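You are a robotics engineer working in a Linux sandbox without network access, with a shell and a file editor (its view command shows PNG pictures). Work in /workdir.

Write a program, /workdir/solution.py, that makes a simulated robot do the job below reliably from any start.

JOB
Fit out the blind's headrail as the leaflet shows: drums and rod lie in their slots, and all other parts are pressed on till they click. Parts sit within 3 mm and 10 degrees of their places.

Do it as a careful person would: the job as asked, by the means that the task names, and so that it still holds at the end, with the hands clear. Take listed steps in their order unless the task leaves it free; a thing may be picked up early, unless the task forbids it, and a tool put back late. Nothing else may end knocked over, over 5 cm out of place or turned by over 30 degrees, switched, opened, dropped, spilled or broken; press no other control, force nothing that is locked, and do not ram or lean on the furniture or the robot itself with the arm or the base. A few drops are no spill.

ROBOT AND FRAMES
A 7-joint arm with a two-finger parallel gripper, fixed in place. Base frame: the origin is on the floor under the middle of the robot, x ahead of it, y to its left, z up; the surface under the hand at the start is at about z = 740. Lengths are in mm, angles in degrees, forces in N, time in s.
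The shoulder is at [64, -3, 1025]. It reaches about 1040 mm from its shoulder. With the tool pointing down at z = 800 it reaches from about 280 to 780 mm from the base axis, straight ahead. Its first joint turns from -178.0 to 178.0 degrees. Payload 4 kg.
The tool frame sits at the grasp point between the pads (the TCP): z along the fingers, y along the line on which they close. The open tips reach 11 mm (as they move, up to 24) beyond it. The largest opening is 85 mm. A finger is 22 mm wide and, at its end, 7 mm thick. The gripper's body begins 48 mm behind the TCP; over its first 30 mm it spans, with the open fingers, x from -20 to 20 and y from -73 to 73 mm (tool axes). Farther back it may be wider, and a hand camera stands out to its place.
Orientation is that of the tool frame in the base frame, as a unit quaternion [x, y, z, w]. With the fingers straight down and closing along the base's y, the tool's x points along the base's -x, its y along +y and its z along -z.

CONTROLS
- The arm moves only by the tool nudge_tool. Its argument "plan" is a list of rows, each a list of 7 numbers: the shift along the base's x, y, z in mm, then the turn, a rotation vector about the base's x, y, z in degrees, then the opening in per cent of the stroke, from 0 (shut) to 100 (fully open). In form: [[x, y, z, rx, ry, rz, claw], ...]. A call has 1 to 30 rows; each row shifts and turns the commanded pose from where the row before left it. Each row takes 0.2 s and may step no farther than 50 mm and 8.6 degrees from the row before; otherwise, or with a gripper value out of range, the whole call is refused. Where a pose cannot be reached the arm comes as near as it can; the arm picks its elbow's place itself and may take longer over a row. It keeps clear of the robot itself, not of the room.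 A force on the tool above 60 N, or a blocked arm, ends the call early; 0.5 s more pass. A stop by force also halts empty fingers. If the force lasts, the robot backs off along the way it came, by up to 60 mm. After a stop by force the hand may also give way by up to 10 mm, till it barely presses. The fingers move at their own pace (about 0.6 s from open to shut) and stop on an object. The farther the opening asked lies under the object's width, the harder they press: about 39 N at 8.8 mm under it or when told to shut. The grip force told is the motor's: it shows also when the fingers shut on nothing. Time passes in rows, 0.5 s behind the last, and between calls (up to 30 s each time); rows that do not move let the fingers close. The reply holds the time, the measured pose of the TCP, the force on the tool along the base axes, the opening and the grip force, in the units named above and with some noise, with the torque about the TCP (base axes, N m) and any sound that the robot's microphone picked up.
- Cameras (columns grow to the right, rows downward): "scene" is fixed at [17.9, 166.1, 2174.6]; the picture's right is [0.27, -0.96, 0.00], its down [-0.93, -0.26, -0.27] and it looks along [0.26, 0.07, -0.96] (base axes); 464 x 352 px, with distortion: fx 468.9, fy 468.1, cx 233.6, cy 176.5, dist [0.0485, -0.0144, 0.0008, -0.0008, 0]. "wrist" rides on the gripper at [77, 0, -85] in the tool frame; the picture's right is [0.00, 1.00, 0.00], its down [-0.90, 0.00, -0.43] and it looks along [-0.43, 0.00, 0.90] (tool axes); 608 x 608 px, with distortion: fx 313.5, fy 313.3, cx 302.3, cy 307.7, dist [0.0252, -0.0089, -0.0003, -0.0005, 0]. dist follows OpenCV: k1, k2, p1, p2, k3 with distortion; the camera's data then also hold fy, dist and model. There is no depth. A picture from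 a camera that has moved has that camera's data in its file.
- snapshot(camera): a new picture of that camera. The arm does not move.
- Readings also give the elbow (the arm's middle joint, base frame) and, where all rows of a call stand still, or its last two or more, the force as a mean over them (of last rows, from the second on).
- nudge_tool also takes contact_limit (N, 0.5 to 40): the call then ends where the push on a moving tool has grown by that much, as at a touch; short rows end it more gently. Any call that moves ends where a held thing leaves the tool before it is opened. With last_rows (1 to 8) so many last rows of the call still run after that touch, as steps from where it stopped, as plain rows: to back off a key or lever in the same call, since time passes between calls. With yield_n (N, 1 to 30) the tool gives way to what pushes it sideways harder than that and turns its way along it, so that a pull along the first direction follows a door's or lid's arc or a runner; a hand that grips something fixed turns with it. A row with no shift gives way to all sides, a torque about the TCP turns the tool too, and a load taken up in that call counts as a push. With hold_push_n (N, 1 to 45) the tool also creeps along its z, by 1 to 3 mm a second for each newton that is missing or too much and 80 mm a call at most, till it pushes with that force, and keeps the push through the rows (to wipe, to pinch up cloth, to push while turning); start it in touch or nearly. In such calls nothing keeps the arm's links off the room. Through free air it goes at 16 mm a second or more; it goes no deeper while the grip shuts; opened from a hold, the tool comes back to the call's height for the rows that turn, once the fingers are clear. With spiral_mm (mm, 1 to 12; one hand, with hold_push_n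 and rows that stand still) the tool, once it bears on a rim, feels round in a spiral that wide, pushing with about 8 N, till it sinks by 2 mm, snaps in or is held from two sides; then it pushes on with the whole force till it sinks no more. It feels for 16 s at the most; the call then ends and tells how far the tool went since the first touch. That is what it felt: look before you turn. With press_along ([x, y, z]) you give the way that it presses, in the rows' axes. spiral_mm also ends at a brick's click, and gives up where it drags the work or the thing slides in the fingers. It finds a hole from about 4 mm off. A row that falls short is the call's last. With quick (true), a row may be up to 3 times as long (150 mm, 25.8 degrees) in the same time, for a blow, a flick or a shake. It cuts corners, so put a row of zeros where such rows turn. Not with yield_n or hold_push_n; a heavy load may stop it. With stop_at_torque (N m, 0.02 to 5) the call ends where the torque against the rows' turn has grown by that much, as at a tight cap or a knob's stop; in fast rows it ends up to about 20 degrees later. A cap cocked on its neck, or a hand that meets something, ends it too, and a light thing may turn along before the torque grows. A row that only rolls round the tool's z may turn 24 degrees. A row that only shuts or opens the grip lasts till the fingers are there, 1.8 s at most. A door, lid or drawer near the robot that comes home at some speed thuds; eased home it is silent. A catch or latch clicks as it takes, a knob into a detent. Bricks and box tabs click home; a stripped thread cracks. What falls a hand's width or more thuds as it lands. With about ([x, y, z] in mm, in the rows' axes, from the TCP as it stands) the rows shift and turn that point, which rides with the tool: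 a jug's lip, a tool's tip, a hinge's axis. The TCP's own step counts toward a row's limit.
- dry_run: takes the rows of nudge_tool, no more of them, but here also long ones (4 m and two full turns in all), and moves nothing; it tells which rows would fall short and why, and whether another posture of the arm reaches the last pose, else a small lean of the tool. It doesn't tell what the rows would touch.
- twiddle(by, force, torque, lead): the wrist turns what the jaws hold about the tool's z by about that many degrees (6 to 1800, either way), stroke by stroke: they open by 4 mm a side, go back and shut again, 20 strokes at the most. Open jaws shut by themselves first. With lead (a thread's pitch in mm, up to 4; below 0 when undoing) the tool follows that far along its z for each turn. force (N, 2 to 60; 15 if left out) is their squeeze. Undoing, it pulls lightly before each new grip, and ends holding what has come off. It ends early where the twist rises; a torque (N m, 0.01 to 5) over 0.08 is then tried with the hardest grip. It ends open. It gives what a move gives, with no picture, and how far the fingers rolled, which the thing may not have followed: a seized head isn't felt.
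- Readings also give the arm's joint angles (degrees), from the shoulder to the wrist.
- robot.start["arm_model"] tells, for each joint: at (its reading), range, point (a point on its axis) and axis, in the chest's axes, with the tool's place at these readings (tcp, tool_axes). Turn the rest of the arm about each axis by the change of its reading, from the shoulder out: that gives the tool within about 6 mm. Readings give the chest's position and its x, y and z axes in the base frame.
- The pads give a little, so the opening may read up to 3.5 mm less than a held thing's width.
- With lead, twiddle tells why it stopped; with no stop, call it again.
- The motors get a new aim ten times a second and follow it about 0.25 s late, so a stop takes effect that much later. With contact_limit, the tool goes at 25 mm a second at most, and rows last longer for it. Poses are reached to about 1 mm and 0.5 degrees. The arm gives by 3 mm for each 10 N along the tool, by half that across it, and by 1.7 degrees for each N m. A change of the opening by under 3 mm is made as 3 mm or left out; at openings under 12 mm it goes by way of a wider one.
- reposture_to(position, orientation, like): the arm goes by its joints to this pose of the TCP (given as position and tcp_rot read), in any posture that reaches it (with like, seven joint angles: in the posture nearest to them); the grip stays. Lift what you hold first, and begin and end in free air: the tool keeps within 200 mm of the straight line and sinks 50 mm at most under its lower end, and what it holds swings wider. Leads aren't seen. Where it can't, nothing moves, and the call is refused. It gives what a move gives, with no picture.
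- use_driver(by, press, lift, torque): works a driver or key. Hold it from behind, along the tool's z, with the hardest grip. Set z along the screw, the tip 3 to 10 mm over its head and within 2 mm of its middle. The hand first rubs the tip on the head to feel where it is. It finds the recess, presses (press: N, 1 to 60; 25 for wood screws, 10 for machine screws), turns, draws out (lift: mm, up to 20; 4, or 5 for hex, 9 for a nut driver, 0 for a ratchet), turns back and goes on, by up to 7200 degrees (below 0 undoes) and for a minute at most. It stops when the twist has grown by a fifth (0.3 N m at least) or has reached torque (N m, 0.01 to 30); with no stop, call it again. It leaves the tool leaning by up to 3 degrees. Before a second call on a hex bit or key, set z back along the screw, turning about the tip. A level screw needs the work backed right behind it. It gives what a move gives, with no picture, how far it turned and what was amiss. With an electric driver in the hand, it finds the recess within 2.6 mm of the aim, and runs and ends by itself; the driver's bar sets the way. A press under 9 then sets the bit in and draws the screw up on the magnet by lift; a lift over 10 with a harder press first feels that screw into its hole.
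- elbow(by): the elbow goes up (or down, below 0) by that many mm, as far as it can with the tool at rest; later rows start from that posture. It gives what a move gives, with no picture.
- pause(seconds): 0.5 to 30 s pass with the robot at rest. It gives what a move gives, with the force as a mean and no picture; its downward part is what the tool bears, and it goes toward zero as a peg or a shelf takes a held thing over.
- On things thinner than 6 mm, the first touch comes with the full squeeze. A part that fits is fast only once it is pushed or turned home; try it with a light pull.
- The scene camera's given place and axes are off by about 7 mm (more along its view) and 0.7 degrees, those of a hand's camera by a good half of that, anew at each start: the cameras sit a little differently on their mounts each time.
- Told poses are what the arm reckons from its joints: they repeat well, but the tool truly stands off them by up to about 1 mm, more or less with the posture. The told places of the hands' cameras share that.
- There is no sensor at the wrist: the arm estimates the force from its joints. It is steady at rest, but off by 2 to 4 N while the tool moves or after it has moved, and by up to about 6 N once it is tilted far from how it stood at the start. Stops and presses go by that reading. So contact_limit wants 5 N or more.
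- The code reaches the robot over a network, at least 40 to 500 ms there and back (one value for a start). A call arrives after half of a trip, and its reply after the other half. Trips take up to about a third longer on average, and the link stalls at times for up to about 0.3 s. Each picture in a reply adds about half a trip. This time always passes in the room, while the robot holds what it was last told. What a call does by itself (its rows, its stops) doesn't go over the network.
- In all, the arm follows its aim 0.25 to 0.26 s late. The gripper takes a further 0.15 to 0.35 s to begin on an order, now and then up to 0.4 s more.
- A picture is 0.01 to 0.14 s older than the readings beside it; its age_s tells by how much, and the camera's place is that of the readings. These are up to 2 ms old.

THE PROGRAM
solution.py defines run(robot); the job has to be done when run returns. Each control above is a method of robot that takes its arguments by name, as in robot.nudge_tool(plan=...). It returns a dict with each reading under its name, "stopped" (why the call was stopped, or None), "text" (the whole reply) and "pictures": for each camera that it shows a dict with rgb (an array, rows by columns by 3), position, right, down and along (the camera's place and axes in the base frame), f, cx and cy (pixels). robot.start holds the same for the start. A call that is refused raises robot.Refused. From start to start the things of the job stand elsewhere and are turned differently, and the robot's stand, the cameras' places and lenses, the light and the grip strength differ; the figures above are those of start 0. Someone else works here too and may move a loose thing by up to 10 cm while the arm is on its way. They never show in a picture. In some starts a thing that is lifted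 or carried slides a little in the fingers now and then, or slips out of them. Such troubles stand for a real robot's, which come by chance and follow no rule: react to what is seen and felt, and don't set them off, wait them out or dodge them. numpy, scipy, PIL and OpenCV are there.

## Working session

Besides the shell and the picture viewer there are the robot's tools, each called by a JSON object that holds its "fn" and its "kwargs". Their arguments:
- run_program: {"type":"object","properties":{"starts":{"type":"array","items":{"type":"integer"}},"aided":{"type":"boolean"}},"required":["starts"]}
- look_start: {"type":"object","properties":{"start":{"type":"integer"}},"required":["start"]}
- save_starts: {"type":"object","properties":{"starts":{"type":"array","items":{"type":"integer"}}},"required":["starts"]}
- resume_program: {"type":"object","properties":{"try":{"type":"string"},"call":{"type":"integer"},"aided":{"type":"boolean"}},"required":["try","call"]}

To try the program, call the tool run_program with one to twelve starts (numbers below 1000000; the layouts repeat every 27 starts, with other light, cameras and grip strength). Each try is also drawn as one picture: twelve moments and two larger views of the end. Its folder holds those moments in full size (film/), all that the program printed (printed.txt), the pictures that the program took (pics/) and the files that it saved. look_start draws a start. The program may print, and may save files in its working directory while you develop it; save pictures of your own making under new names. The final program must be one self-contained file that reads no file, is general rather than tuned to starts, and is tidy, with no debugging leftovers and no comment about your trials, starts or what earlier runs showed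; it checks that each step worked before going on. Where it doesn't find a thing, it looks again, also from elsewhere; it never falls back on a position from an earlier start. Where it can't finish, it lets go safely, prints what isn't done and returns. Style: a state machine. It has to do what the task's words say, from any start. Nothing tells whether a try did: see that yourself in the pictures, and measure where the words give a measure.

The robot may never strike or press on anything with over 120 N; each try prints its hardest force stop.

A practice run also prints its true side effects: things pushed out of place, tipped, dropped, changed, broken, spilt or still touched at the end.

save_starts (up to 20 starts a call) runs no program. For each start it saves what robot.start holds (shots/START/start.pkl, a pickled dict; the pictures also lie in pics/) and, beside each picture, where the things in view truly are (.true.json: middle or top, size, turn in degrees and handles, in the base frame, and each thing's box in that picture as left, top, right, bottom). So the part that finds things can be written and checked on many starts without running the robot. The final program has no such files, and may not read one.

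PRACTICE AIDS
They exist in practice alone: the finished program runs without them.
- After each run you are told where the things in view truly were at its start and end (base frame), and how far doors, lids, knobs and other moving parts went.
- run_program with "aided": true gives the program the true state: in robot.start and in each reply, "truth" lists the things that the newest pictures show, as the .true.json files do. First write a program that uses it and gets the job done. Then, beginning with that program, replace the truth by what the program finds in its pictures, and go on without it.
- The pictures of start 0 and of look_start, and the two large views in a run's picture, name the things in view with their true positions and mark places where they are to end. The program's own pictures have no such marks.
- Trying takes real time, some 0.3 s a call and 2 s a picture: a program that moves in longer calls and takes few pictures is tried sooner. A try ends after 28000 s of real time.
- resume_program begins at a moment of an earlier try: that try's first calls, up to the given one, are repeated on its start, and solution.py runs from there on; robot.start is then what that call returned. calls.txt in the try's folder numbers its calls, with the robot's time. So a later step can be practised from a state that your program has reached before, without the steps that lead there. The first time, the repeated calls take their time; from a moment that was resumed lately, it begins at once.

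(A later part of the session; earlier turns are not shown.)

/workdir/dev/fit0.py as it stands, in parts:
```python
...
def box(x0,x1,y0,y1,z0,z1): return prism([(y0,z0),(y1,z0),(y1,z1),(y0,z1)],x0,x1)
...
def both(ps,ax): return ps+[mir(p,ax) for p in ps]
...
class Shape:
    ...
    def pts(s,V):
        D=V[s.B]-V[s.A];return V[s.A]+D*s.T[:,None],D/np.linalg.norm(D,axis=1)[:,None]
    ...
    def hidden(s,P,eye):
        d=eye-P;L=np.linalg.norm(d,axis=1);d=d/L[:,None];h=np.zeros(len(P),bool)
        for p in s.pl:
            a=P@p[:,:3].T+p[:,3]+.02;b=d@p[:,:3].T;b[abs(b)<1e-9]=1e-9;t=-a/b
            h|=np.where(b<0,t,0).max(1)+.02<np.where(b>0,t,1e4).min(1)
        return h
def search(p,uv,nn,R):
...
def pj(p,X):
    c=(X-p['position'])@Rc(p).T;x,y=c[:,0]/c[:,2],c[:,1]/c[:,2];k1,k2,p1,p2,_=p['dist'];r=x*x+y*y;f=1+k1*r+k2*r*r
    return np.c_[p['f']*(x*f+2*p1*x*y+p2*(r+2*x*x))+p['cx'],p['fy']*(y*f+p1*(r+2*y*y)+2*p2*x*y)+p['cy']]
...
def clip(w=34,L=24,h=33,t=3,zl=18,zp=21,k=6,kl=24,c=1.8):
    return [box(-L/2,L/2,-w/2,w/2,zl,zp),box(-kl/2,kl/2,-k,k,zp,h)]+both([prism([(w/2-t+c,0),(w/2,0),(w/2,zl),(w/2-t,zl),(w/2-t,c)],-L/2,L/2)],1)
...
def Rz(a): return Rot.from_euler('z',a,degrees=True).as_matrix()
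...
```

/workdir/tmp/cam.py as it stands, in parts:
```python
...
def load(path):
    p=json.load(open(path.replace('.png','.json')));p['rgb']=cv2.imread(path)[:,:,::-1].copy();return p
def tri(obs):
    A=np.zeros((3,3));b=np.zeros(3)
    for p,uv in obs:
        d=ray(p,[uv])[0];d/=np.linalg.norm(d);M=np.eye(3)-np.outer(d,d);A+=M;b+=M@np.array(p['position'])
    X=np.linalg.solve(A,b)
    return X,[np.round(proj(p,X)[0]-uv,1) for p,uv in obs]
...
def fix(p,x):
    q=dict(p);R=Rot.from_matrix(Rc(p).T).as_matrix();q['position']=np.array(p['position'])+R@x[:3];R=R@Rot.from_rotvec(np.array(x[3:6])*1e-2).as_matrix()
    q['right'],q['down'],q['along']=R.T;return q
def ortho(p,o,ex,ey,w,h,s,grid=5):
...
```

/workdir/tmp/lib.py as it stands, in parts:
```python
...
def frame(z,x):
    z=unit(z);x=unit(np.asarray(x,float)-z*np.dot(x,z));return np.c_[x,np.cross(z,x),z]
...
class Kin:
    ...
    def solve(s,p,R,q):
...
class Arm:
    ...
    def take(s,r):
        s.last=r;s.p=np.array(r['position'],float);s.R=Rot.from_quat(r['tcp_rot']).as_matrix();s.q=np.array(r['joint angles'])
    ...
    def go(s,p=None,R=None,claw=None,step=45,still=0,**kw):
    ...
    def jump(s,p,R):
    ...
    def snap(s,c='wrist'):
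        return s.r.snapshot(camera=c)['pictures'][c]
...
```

View /workdir/tmp/a.png

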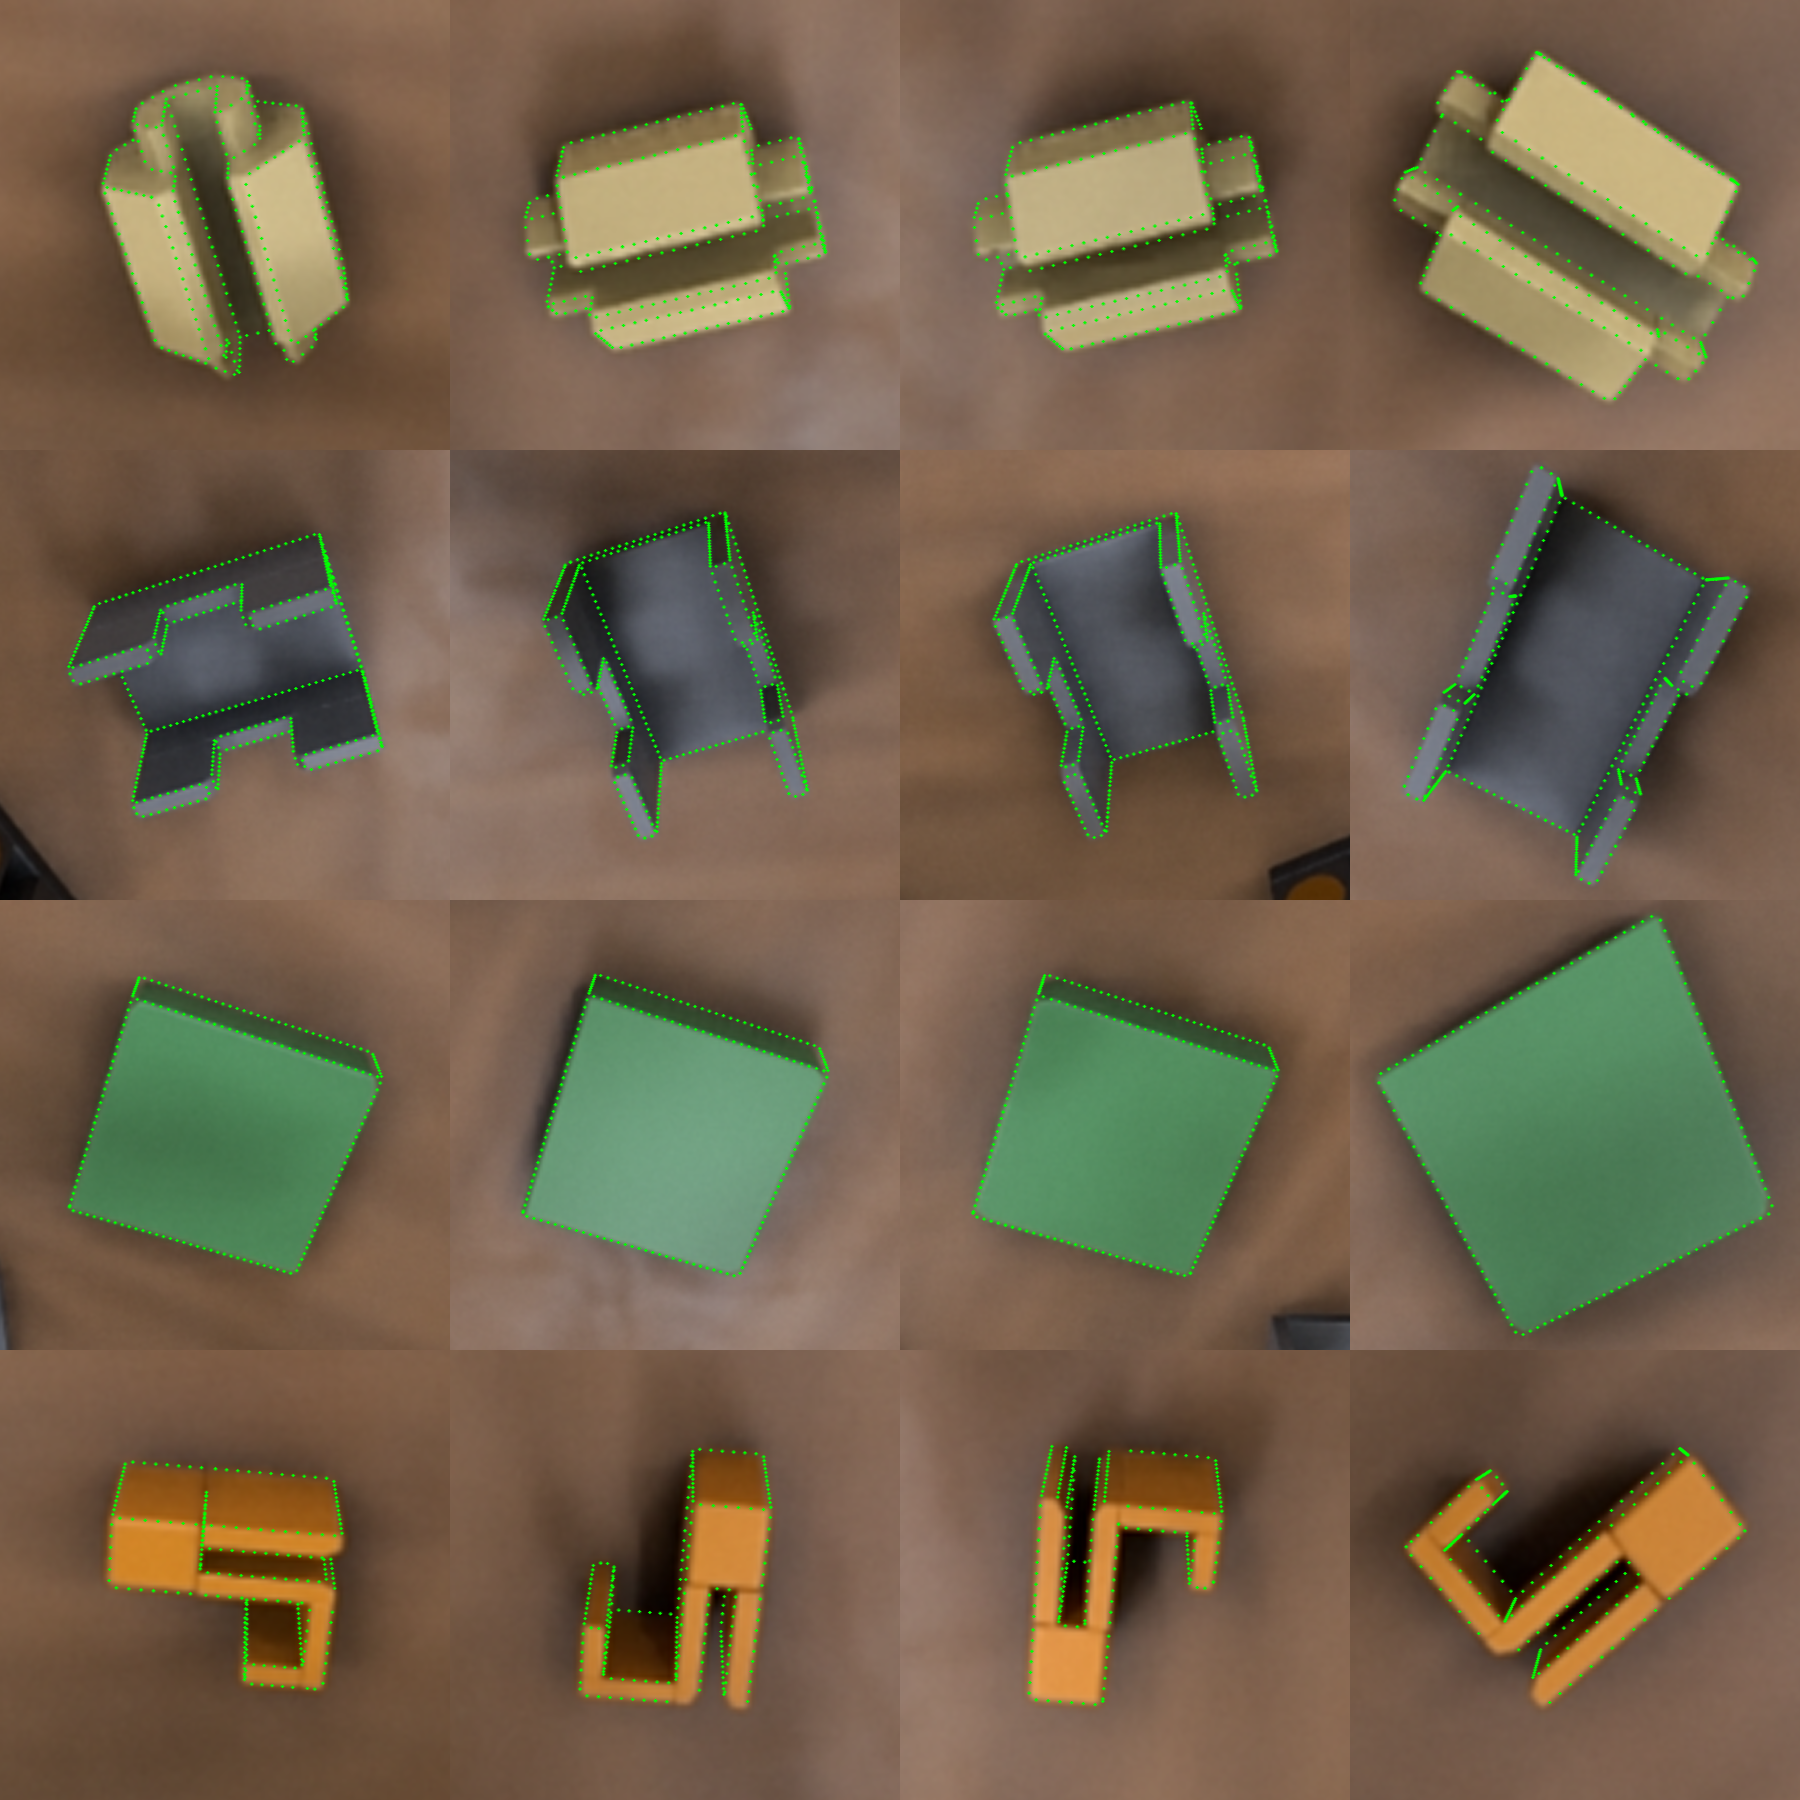

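```bash
cd /workdir; cat > tmp/o.py <<'E'
import sys;sys.path.insert(0,'tmp')
from cam import *
x=np.load('tmp/cal4b.npy')
L=lambda n:fix(load(f'runs/005_start4/pics/{n:03d}_wrist.png'),x)
np.set_printoptions(precision=1,suppress=True)
print(tri([(L(39),(222,186)),(L(61),(87,393)),(L(66),(282,303))]))
print(tri([(L(53),(426,186)),(L(56),(498,395)),(L(76),(280,299))]))
print(tri([(L(56),(544,300)),(L(76),(402,299))]))
print(tri([(L(61),(51,296)),(L(66),(379,304))]))
ex,ey=[0,-1,0],[1,0,0]
ims=[np.hstack([ortho(L(n),[492,y,z],ex,ey,100,90,6) for n,y in ns]) for z,ns in ((749,((39,165),(42,65),(46,-35))),(749,((49,-135),(51,-235),(53,-335))))]
ims.append(np.hstack([ortho(L(61),[602,100,762],ex,ey,100,90,6),ortho(L(61),[545,65,756],ex,ey,100,90,6),ortho(L(56),[602,-260,762],ex,ey,100,90,6)]))
cv2.imwrite('tmp/a.png',np.vstack(ims))
E
python3 tmp/o.py
```

```text
(array([465.1, 206.5, 785.2]), [array([-9.5,  3.9]), array([ -0.1, -11. ]), array([-6.7, 10.5])])
(array([ 467.4, -357.9,  794.6]), [array([-4.3,  1.4]), array([ 6.8, -0.7]), array([-1.7, -3. ])])
(array([ 522.6, -357.7,  797.4]), [array([-0.6,  0.1]), array([0.2, 0.4])])
(array([516.4, 210.9, 782.9]), [array([-1., -1.]), array([-1.2,  0.5])])
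```

View /workdir/tmp/a.png

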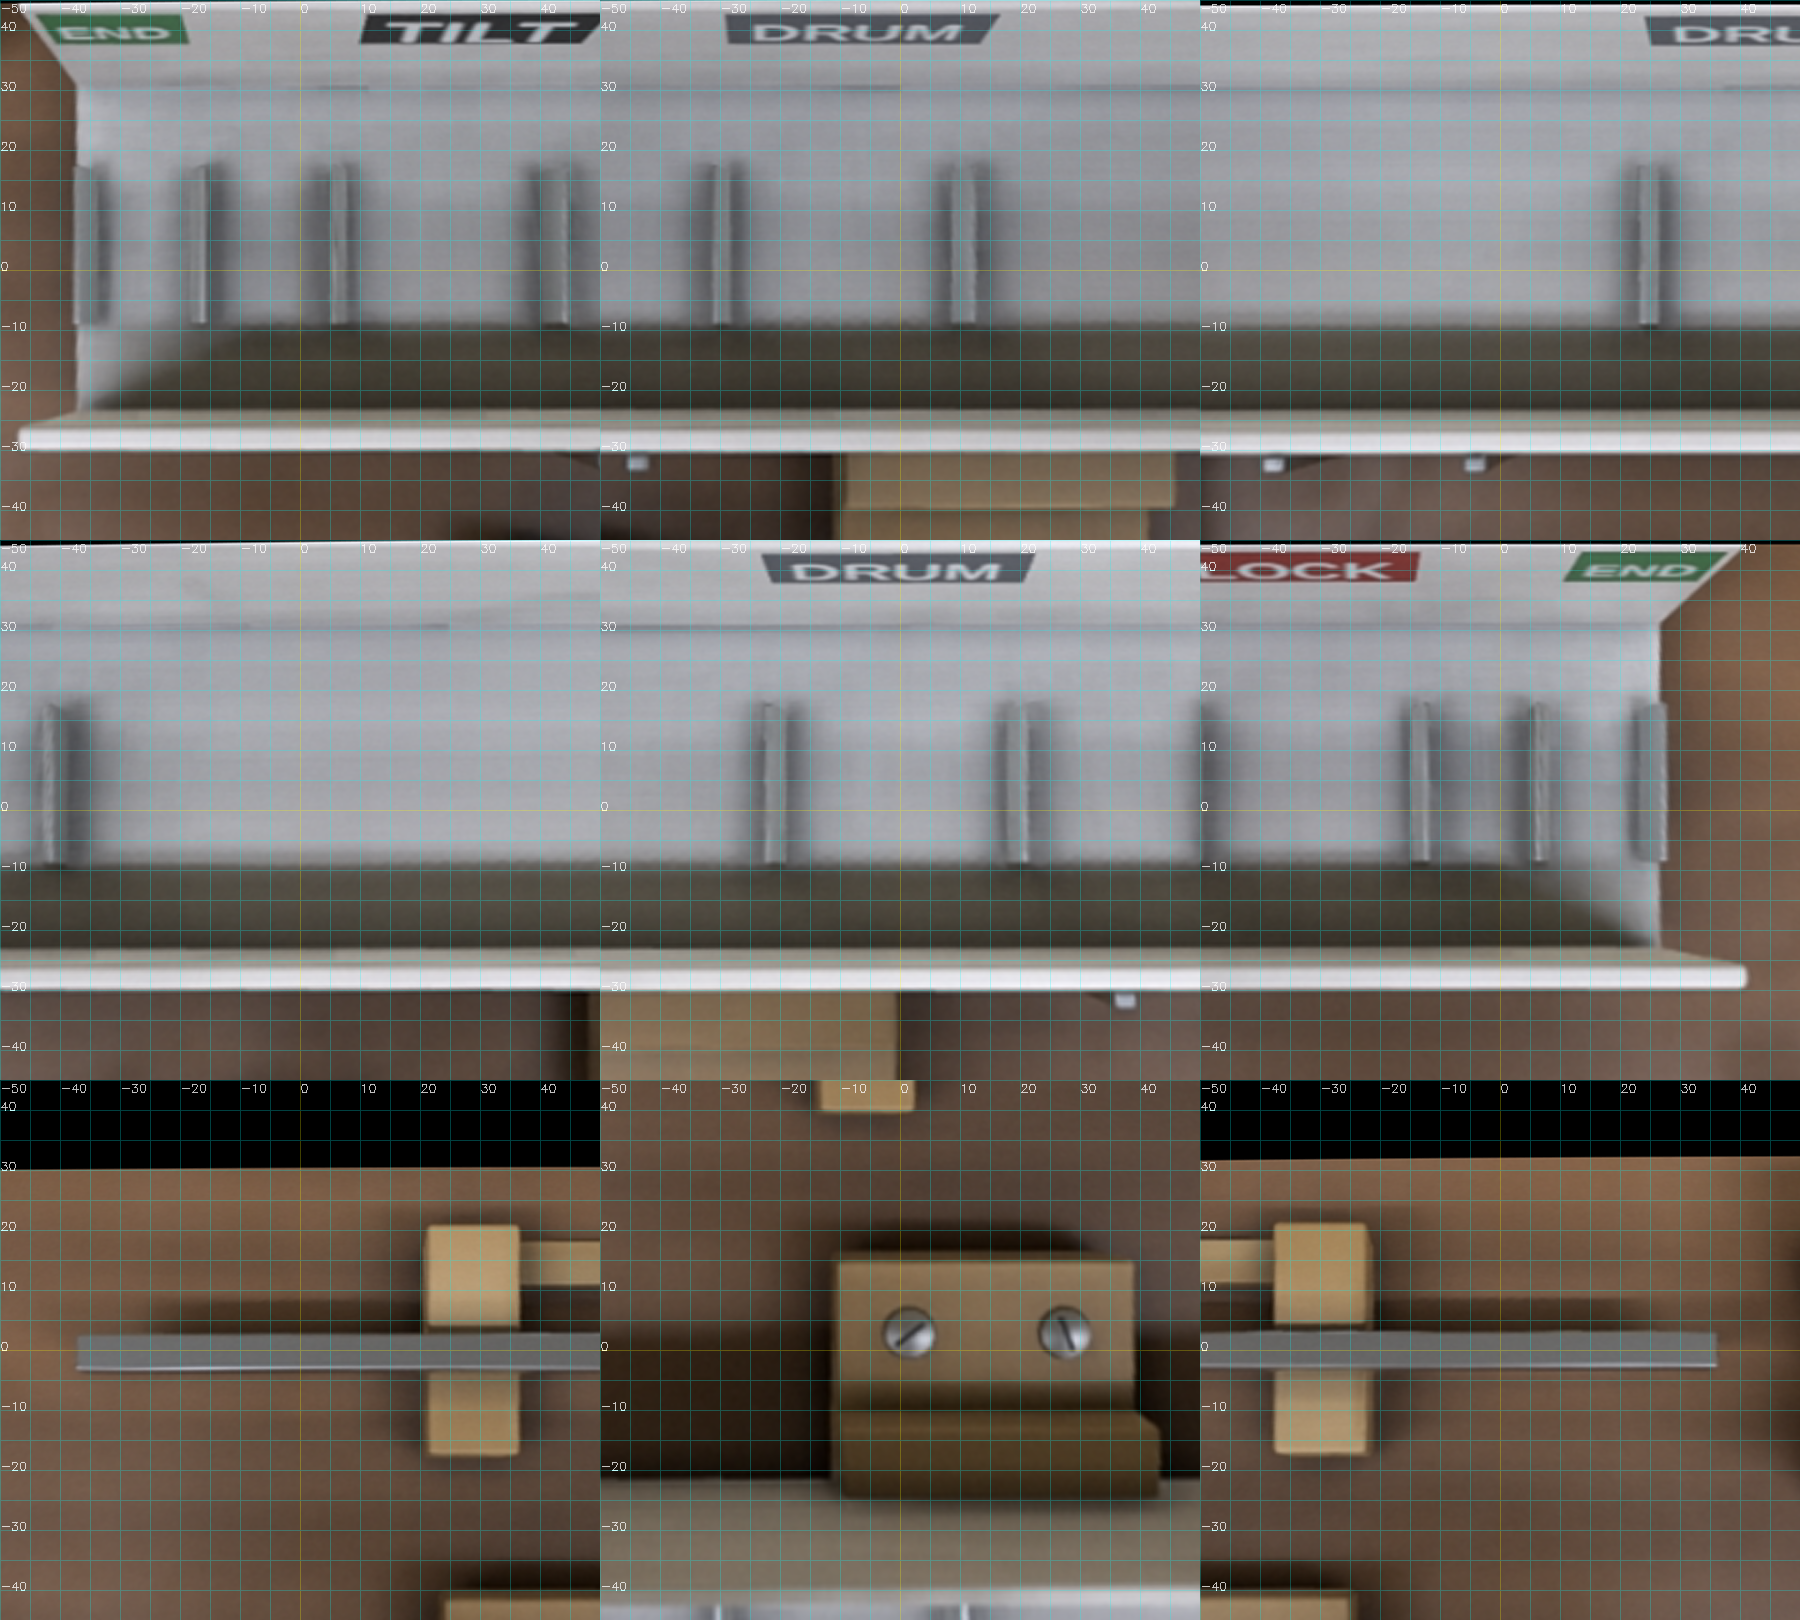

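```bash
cd /workdir; cat > dev/fit2.py <<'E'
import sys;sys.path.insert(0,'dev')
from fit0 import *
NS=(37,39,42,44,46,49,51,53,56,58,61,66,69,71,74,76);cal=np.load('tmp/cal4b.npy')
P=[fix(load(f'runs/005_start4/pics/{n:03d}_wrist.png'),cal) for n in NS]
def rect(x0,x1,z0,z1,y):
    return np.array([[x0,y,z0],[x1,y,z0],[x1,y,z1],[x0,y,z1.__float__()]]),np.array([(0,1),(1,2),(2,3),(3,0)])
par=dict(L=280,wi=25,wo=27.5,zf=18,zt=57,zb=16,rw=12,rt=1.5,rh=5,e0=-269.5,e1=269.5,g=-222.5,c0=-155,c1=0,c2=155,l=223,ge=8.7,gg=16.7,gc=18.7,gl=17.7,
 hx0=-130,hx1=130,hw=23,hy=63,hz=16,jy=37,jz=30,k0=-190,k1=-50,k2=190,kg=12,kt=1.2,kd=3,kz0=38,kz1=57,
 la=19,lb=15,le=10,lex=-269,lex1=269,lz0=44,lz1=55,
 rx=150,rwid=7.5,ry=107,ry0=89,ry1=128,rz=22,rg=3.6)
par={k:float(v) for k,v in par.items()}
def rail(p):
    g=type('o',(),p);ps=[box(-g.L,g.L,-g.wo,g.wo,g.zb,g.zf)]+both([box(-g.L,g.L,g.wi,g.wo,g.zf,g.zt)],1)
    for c,d in ((g.e0,g.ge),(g.e1,g.ge),(g.g,g.gg),(g.c0,g.gc),(g.c1,g.gc),(g.c2,g.gc),(g.l,g.gl)):
        for s in (-1,1): ps.append(box(c+s*d-g.rt,c+s*d+g.rt,-g.rw,g.rw,g.zf,g.zf+g.rh))
    for c in (g.k0,g.k1,g.k2):
        for s in (-1,1): ps.append(box(c+s*g.kg-g.kt,c+s*g.kg+g.kt,-g.wo-g.kd,-g.wo,g.kz0,g.kz1))
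    for c in (g.hx0,g.hx1):
        ps+=[box(c-g.hw,c+g.hw,-g.hy,g.hy,0,g.hz)]+both([box(c-g.hw,c+g.hw,g.wo,g.jy,g.hz,g.jz)],1)
    ps+=both([box(g.rx-g.rwid,g.rx+g.rwid,g.ry0,g.ry-g.rg,0,g.rz),box(g.rx-g.rwid,g.rx+g.rwid,g.ry+g.rg,g.ry1,0,g.rz)],0)
    ex=[rect(c-w,c+w,g.lz0,g.lz1,g.wi-.1) for c,w in ((g.lex,g.le),(g.lex1,g.le),(g.g,g.lb),(g.l,g.lb),(g.c0,g.la),(g.c1,g.la),(g.c2,g.la))]
    return ps,ex
keys=list(par);p0=np.array([par[k] for k in keys]);N=len(P)
x=np.r_[494,-80,-90,np.zeros(3*N),p0]
def unpack(x): return Rz(x[2]),np.array([x[0],x[1],740]),x[3:3+3*N].reshape(-1,3),dict(zip(keys,x[3+3*N:]))
def cam(i,dv):
    q=dict(P[i]);q['position']=q['position']+dv[i];return q
for it,Rr in enumerate((9,8,7,6,5,4,3,3,2,2,2)):
    R,t,dv,pr=unpack(x);ps,ex=rail(pr);sh=Shape(ps,2.5,ex);Pm,D=sh.pts(sh.V);obs=[]
    for i in range(N):
        q=cam(i,dv);uv=pj(q,Pm@R.T+t);ok=(uv>10).all(1)&(uv[:,0]<598)&(uv[:,1]<340)&((Pm@R.T+t-q['position'])@q['along']>60)&(np.linalg.norm(Pm@R.T+t-q['position'],axis=1)<330);idx=np.where(ok)[0];idx=idx[~sh.hidden(Pm[idx],R.T@(q['position']-t))]
        uv=uv[idx];tg=pj(q,(Pm[idx]+D[idx])@R.T+t)-uv;tg/=np.linalg.norm(tg,axis=1)[:,None];nn=np.c_[-tg[:,1],tg[:,0]]
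        d,g=search(q,uv,nn,Rr);P[i]['im']=q['im'];w=np.clip(g/.06,0,1)*(g>.02);obs.append((idx,uv+nn*d[:,None],nn,w))
    def res(x):
        R,t,dv,pr=unpack(x);ps,ex=rail(pr);W=sh.pts(np.vstack([v for v,e in ps+ex]))[0]@R.T+t
        return np.r_[np.concatenate([((pj(cam(i,dv),W[o[0]])-o[1])*o[2]).sum(1)*o[3] for i,o in enumerate(obs)]),dv.ravel()*8,(x[3+3*N:]-p0)*.3]
    r0=res(x);J=np.array([(res(x+np.eye(len(x))[j]*1e-3)-r0)/1e-3 for j in range(len(x))]).T;n=sum(len(o[0]) for o in obs);dx=np.zeros(len(x))
    for _ in range(8):
        r=r0+J@dx;w=1/(1+(r/(Rr*.25))**2);w[n:]=1;dx=-np.linalg.solve(J.T@(J*w[:,None]),J.T@(w*r0))
    x=x+dx;print(it,np.median(abs(r[:n][r0[:n]!=0])),np.round(x[:3],2))
R,t,dv,pr=unpack(x);print({k:round(float(v),1) for k,v in pr.items()});print(np.round(dv,1).tolist())
ps,ex=rail(pr);sh=Shape(ps,2.5,ex);Pm,D=sh.pts(sh.V);ims=[]
for n in (39,53,61,76):
    i=NS.index(n);q=cam(i,dv);ok=~sh.hidden(Pm,R.T@(q['position']-t))&((Pm@R.T+t-q['position'])@q['along']>90);uv=pj(q,Pm[ok]@R.T+t)
    x0,y0={39:(200,0),53:(120,0),61:(170,20),76:(160,30)}[n]
    o=cv2.resize(q['rgb'][y0:y0+280,x0:x0+300,::-1],None,fx=3,fy=3,interpolation=cv2.INTER_CUBIC)
    for u in (uv-[x0,y0])*3+1:
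        if abs(u).max()<2000: cv2.circle(o,tuple(int(round(a*8)) for a in u),8,(0,0,255),-1,cv2.LINE_AA,3)
    ims.append(o)
cv2.imwrite('tmp/a.png',np.vstack([np.hstack(ims[:2]),np.hstack(ims[2:])]))
E
time python3 dev/fit2.py
```

```text
0 0.5677658551145982 [494.73 -79.6  -89.93]
1 0.4703345004887104 [494.85 -79.57 -89.93]
2 0.434688277638675 [494.83 -79.54 -89.93]
3 0.39325995285142806 [494.81 -79.5  -89.93]
4 0.3394739959704674 [494.81 -79.47 -89.93]
5 0.3099735125012082 [494.81 -79.49 -89.93]
6 0.29831847421044144 [494.81 -79.49 -89.94]
7 0.3006643379236585 [494.81 -79.49 -89.93]
8 0.2783626861894659 [494.81 -79.49 -89.94]
9 0.2774214579942177 [494.81 -79.5  -89.94]
10 0.2771622450998909 [494.81 -79.49 -89.94]
{'L': 279.8, 'wi': 25.8, 'wo': 28.4, 'zf': 18.0, 'zt': 56.5, 'zb': 15.0, 'rw': 12.0, 'rt': -0.0, 'rh': 6.9, 'e0': -269.0, 'e1': 268.9, 'g': -220.8, 'c0': -155.0, 'c1': -0.1, 'c2': 154.8, 'l': 223.9, 'ge': 10.0, 'gg': 16.8, 'gc': 20.0, 'gl': 19.0, 'hx0': -130.1, 'hx1': 129.9, 'hw': 24.8, 'hy': 64.8, 'hz': 14.9, 'jy': 39.9, 'jz': 25.7, 'k0': -194.5, 'k1': -49.3, 'k2': 194.3, 'kg': 12.1, 'kt': 0.0, 'kd': 2.6, 'kz0': 38.0, 'kz1': 57.8, 'la': 17.0, 'lb': 16.0, 'le': 9.8, 'lex': -269.8, 'lex1': 270.0, 'lz0': 40.8, 'lz1': 49.1, 'rx': 149.8, 'rwid': 8.0, 'ry': 109.2, 'ry0': 90.3, 'ry1': 129.8, 'rz': 15.4, 'rg': 4.3}
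[[-0.3, 0.0, 0.1], [-0.0, -0.1, -0.0], [0.0, 0.0, -0.1], [-0.1, 0.0, -0.1], [0.1, 0.1, -0.0], [0.1, -0.0, -0.2], [0.2, -0.0, 0.0], [0.0, -0.1, -0.1], [-0.1, -0.0, -0.1], [-0.1, 0.1, -0.1], [-0.2, 0.1, 0.1], [-0.1, 0.1, -0.0], [-0.0, 0.1, 0.1], [-0.0, -0.0, 0.2], [0.4, -0.1, 0.1], [0.1, -0.0, 0.0]]
real	0m7.151s
user	0m8.546s
sys	0m0.124s
```

View /workdir/tmp/a.png

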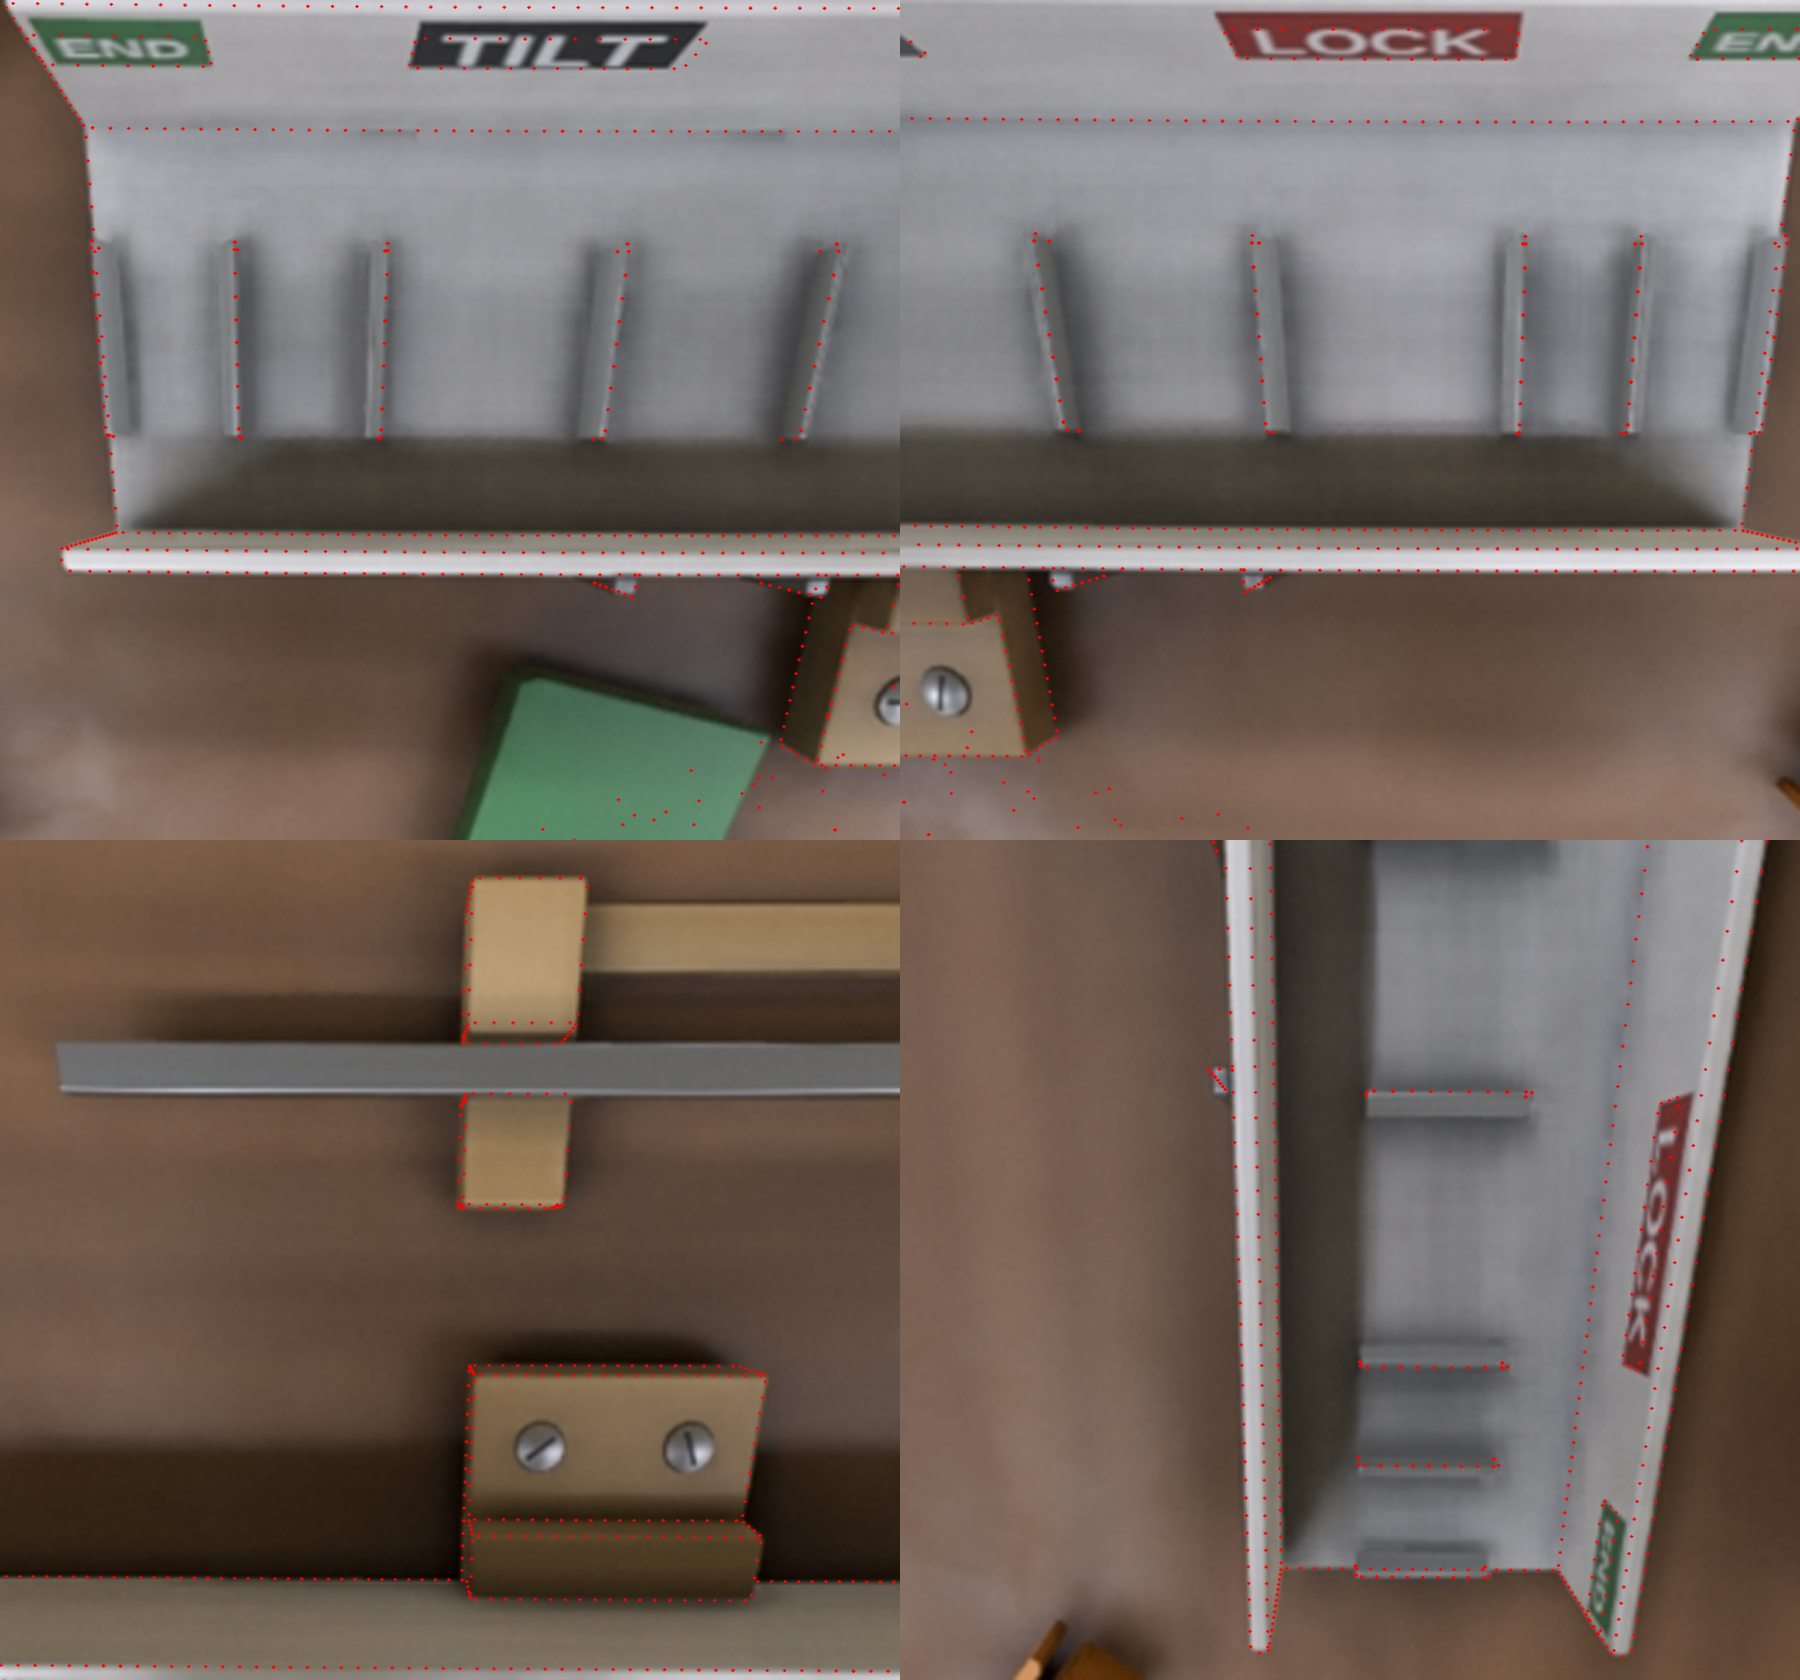

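```bash
cd /workdir; cat tmp/lib.py > solution.py; cat >> solution.py <<'E'
def short(r): return ' | '.join(l for l in r['text'].split('\n') if not l.startswith(('chest','joint','elbow')))
def run(robot):
    a=Arm(robot)
    R=frame([0,0,-1],[1,0,0])
    a.jump(np.array([330,-350,900.]),R)
    for c in (80,60,40,20,10,5,0,100):
        r=a.go(claw=c,still=3);print(c,r['opening'],r['t']);a.snap()
    for k in range(3):
        r=robot.snapshot(camera='wrist');p=r['pictures']['wrist'];print(p['position'],p['along'],p['right'],p['age_s'],r.keys())
    for k in range(3): print(short(robot.pause(seconds=.5)))
    a.jump(np.array([400,0,1350.]),frame([1,0,0],[0,1,0]));a.snap('scene')
    a.jump(np.array([400,0,1350.]),frame([1,0,0],[0,0,1]));a.snap('scene')
    R=Rz(-78+90)@frame([0,0,-1],[1,0,0])
    a.jump(np.array([340,216,880.]),R)
    a.go([340,216,810],claw=55)
    print(short(a.go([340,216,773.4],contact_limit=10)))
    print(short(a.go(claw=0,still=2)));a.snap()
    print(short(a.go([340,216,850])));a.snap()
    R=Rz(.07)@frame([0,0,-1],[1,0,0])
    a.go([494.8,75.5,850],R);print(short(a.go([494.8,75.5,836],R,still=2)));a.snap()
    print(short(a.go([494.8,75.5,800],R,contact_limit=8)));a.snap()
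    for k in range(16):
        r=robot.nudge_tool(plan=[[0,0,-1.2,0,0,0,0]]+[[0]*7]*2);print(short(r),[k for k in r if 'sound' in k])
        if abs(r['force'][2])>35: break
    a.take(r);a.snap()
    print(short(a.go(a.p+[0,0,4],still=2)))
    print(short(a.go(claw=52,still=3)))
    a.go(a.p+[0,0,60]);a.snap()
    R=Rz(-160+180)@frame([0,0,-1],[1,0,0])
    a.go([293,-196,850],R);a.go([293,-196,800],claw=46)
    print(short(a.go([293,-196,740+7+24],contact_limit=10)))
    print(short(a.go(claw=0,still=2)));a.snap()
    a.go([293,-196,850])
    R=Rz(90.07)@frame([0,0,-1],[1,0,0])
    a.go([494.8,75.5,850],R);print(short(a.go([494.8,75.5,830],R,still=2)));a.snap()
    print(short(a.go([494.8,75.5,790],R,contact_limit=6,step=4)));a.snap()
    print(short(a.go(claw=39,still=3)))
    a.go(a.p+[0,0,60]);a.snap()
E
```

```text
(no output)
```

{"fn": "run_program", "kwargs": {"starts": [4], "aided": true}}

```text
start 4: the program ran to its end; ended at 105 s after 72 calls; force stops 0; side effects: none; picture: runs/006_start4/film.png
truly, at the start (base frame, mm): ladder drum middle [411.0, -26.0, 753.0], turned 39.0 degrees; ladder drum middle [293.0, -196.0, 753.0], turned -160.0 degrees; ladder drum middle [707.0, -421.0, 753.0], turned -168.0 degrees; tilt rod middle [602.0, -80.0, 759.0], turned -90.0 degrees; drum cradle middle [538.0, 251.0, 755.0], turned 10.0 degrees; drum cradle middle [340.0, 216.0, 755.0], turned -78.0 degrees; drum cradle middle [414.0, -136.0, 755.0], turned -154.0 degrees; tilt gear middle [416.0, 271.0, 755.0], turned 21.0 degrees; cord lock middle [602.0, -344.0, 756.0], turned -86.0 degrees; drum clip middle [729.0, 209.0, 752.0], turned 55.0 degrees; drum clip middle [639.0, 355.0, 752.0], turned -3.0 degrees; drum clip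 middle [306.0, 61.0, 752.0], turned 119.0 degrees; end brace middle [417.0, 112.0, 747.0], turned -103.0 degrees; end brace middle [333.0, -92.0, 747.0], turned 8.0 degrees; valance hook middle [505.0, -448.0, 750.0], turned -134.0 degrees; valance hook middle [416.0, -453.0, 750.0], turned -14.0 degrees
truly, at the end (base frame, mm): ladder drum middle [411.0, -26.0, 753.0], turned 39.0 degrees; ladder drum middle [496.0, 75.0, 780.0], turned -90.0 degrees; ladder drum middle [707.0, -421.0, 753.0], turned -168.0 degrees; tilt rod middle [602.0, -80.0, 759.0], turned -90.0 degrees; drum cradle middle [538.0, 251.0, 755.0], turned 10.0 degrees; drum cradle middle [495.0, 75.0, 773.0], turned -90.0 degrees; drum cradle middle [414.0, -136.0, 755.0], turned -154.0 degrees; tilt gear middle [416.0, 271.0, 755.0], turned 21.0 degrees; cord lock middle [602.0, -344.0, 756.0], turned -86.0 degrees; drum clip middle [729.0, 209.0, 752.0], turned 55.0 degrees; drum clip middle [639.0, 355.0, 752.0], turned -3.0 degrees; drum clip middle [306.0, 61.0, 752.0], turned 119.0 degrees; end brace middle [417.0, 112.0, 747.0], turned -103.0 degrees; end brace middle [333.0, -92.0, 747.0], turned 8.0 degrees; valance hook middle [505.0, -448.0, 750.0], turned -134.0 degrees; valance hook middle [416.0, -453.0, 750.0], turned -14.0 degrees
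: [494.4, 75.4, 791.8] | tcp_rot: [1.0, -0.002, 0.0, 0.0] | force: [1.8, -0.5, 0.6] | mean force: [1.75, -0.47, 0.76] | ft_torque: [0.11, 0.16, -0.02] | opening: 44.0 | gripper_force: 0.0
off [-0.1 -0.4 -6.3] t: 81.9
position: [494.3, 75.0, 845.5]
tcp_rot: [1.0, -0.002, 0.001, 0.0]
force: [1.7, -1.2, 0.7]
ft_torque: [0.3, 0.12, -0.08]
opening: 44.0
gripper_force: 0.0
joint angles: [12.0, 31.9, 3.5, 104.3, -2.6, 43.8, -7.4]
elbow: [279.1, 41.0, 1382.1]
joints allow a turn about the tool's z of: [220.0, -240.0]
chest position: [-0.1, -0.2, 1024.9]
chest axes: [[1.0, 0.0, 0.0], [0.0, 1.0, 0.0], [0.0, 0.0, 1.0]]
t: 88.9 | position: [292.7, -196.6, 771.2] | tcp_rot: [0.984, 0.177, -0.003, -0.004] | force: [1.7, -1.2, 1.8] | ft_torque: [0.16, 0.1, 0.09] | opening: 39.2 | gripper_force: 0.1
t: 90.9 | position: [292.6, -196.6, 771.3] | tcp_rot: [0.984, 0.177, -0.002, -0.003] | force: [1.8, -1.7, 2.2] | mean force: [1.73, -1.4, 2.08] | ft_torque: [0.32, 0.13, -0.03] | opening: 27.2 | gripper_force: 41.5
t: 96.9 | position: [495.2, 74.9, 830.5] | tcp_rot: [0.707, 0.707, 0.0, -0.004] | force: [2.4, 0.0, 1.5] | mean force: [2.23, -0.05, 1.31] | ft_torque: [0.07, 0.26, -0.04] | opening: 27.2 | gripper_force: 41.7
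STOP stopped in row 7: the force on the tool changed by as much as was asked; the commanded pose now lies on the row's line, as far along as the tool got
off [ 0.   0.  21.7] t: 99.8
position: [494.8, 75.5, 811.7]
tcp_rot: [0.707, 0.707, -0.003, -0.001]
force: [3.0, -1.5, 2.0]
ft_torque: [0.2, 0.42, -0.01]
opening: 27.2
gripper_force: 41.8
joint angles: [-3.1, 37.7, -19.1, 104.9, 18.0, 40.7, 63.9]
elbow: [315.0, -19.1, 1358.9]
joints allow a turn about the tool's z of: [310.0, -150.0]
chest position: [-0.1, -0.2, 1024.9]
chest axes: [[1.0, 0.0, 0.0], [0.0, 1.0, 0.0], [0.0, 0.0, 1.0]]
stopped in row 7: the force on the tool changed by as much as was asked; the commanded pose now lies on the row's line, as far along as the tool got
t: 99.8 | position: [494.8, 75.5, 811.7] | tcp_rot: [0.707, 0.707, -0.003, -0.001] | force: [3.0, -1.5, 2.0] | ft_torque: [0.2, 0.42, -0.01] | opening: 27.2 | gripper_force: 41.8 | stopped in row 7: the force on the tool changed by as much as was asked; the commanded pose now lies on the row's line, as far along as the tool got
t: 102.4 | position: [494.6, 75.1, 811.7] | tcp_rot: [0.707, 0.707, -0.003, -0.001] | force: [1.4, 1.1, 0.4] | mean force: [2.32, 0.18, 1.5] | ft_torque: [0.2, -0.07, 0.03] | opening: 30.8 | gripper_force: 0.1
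```

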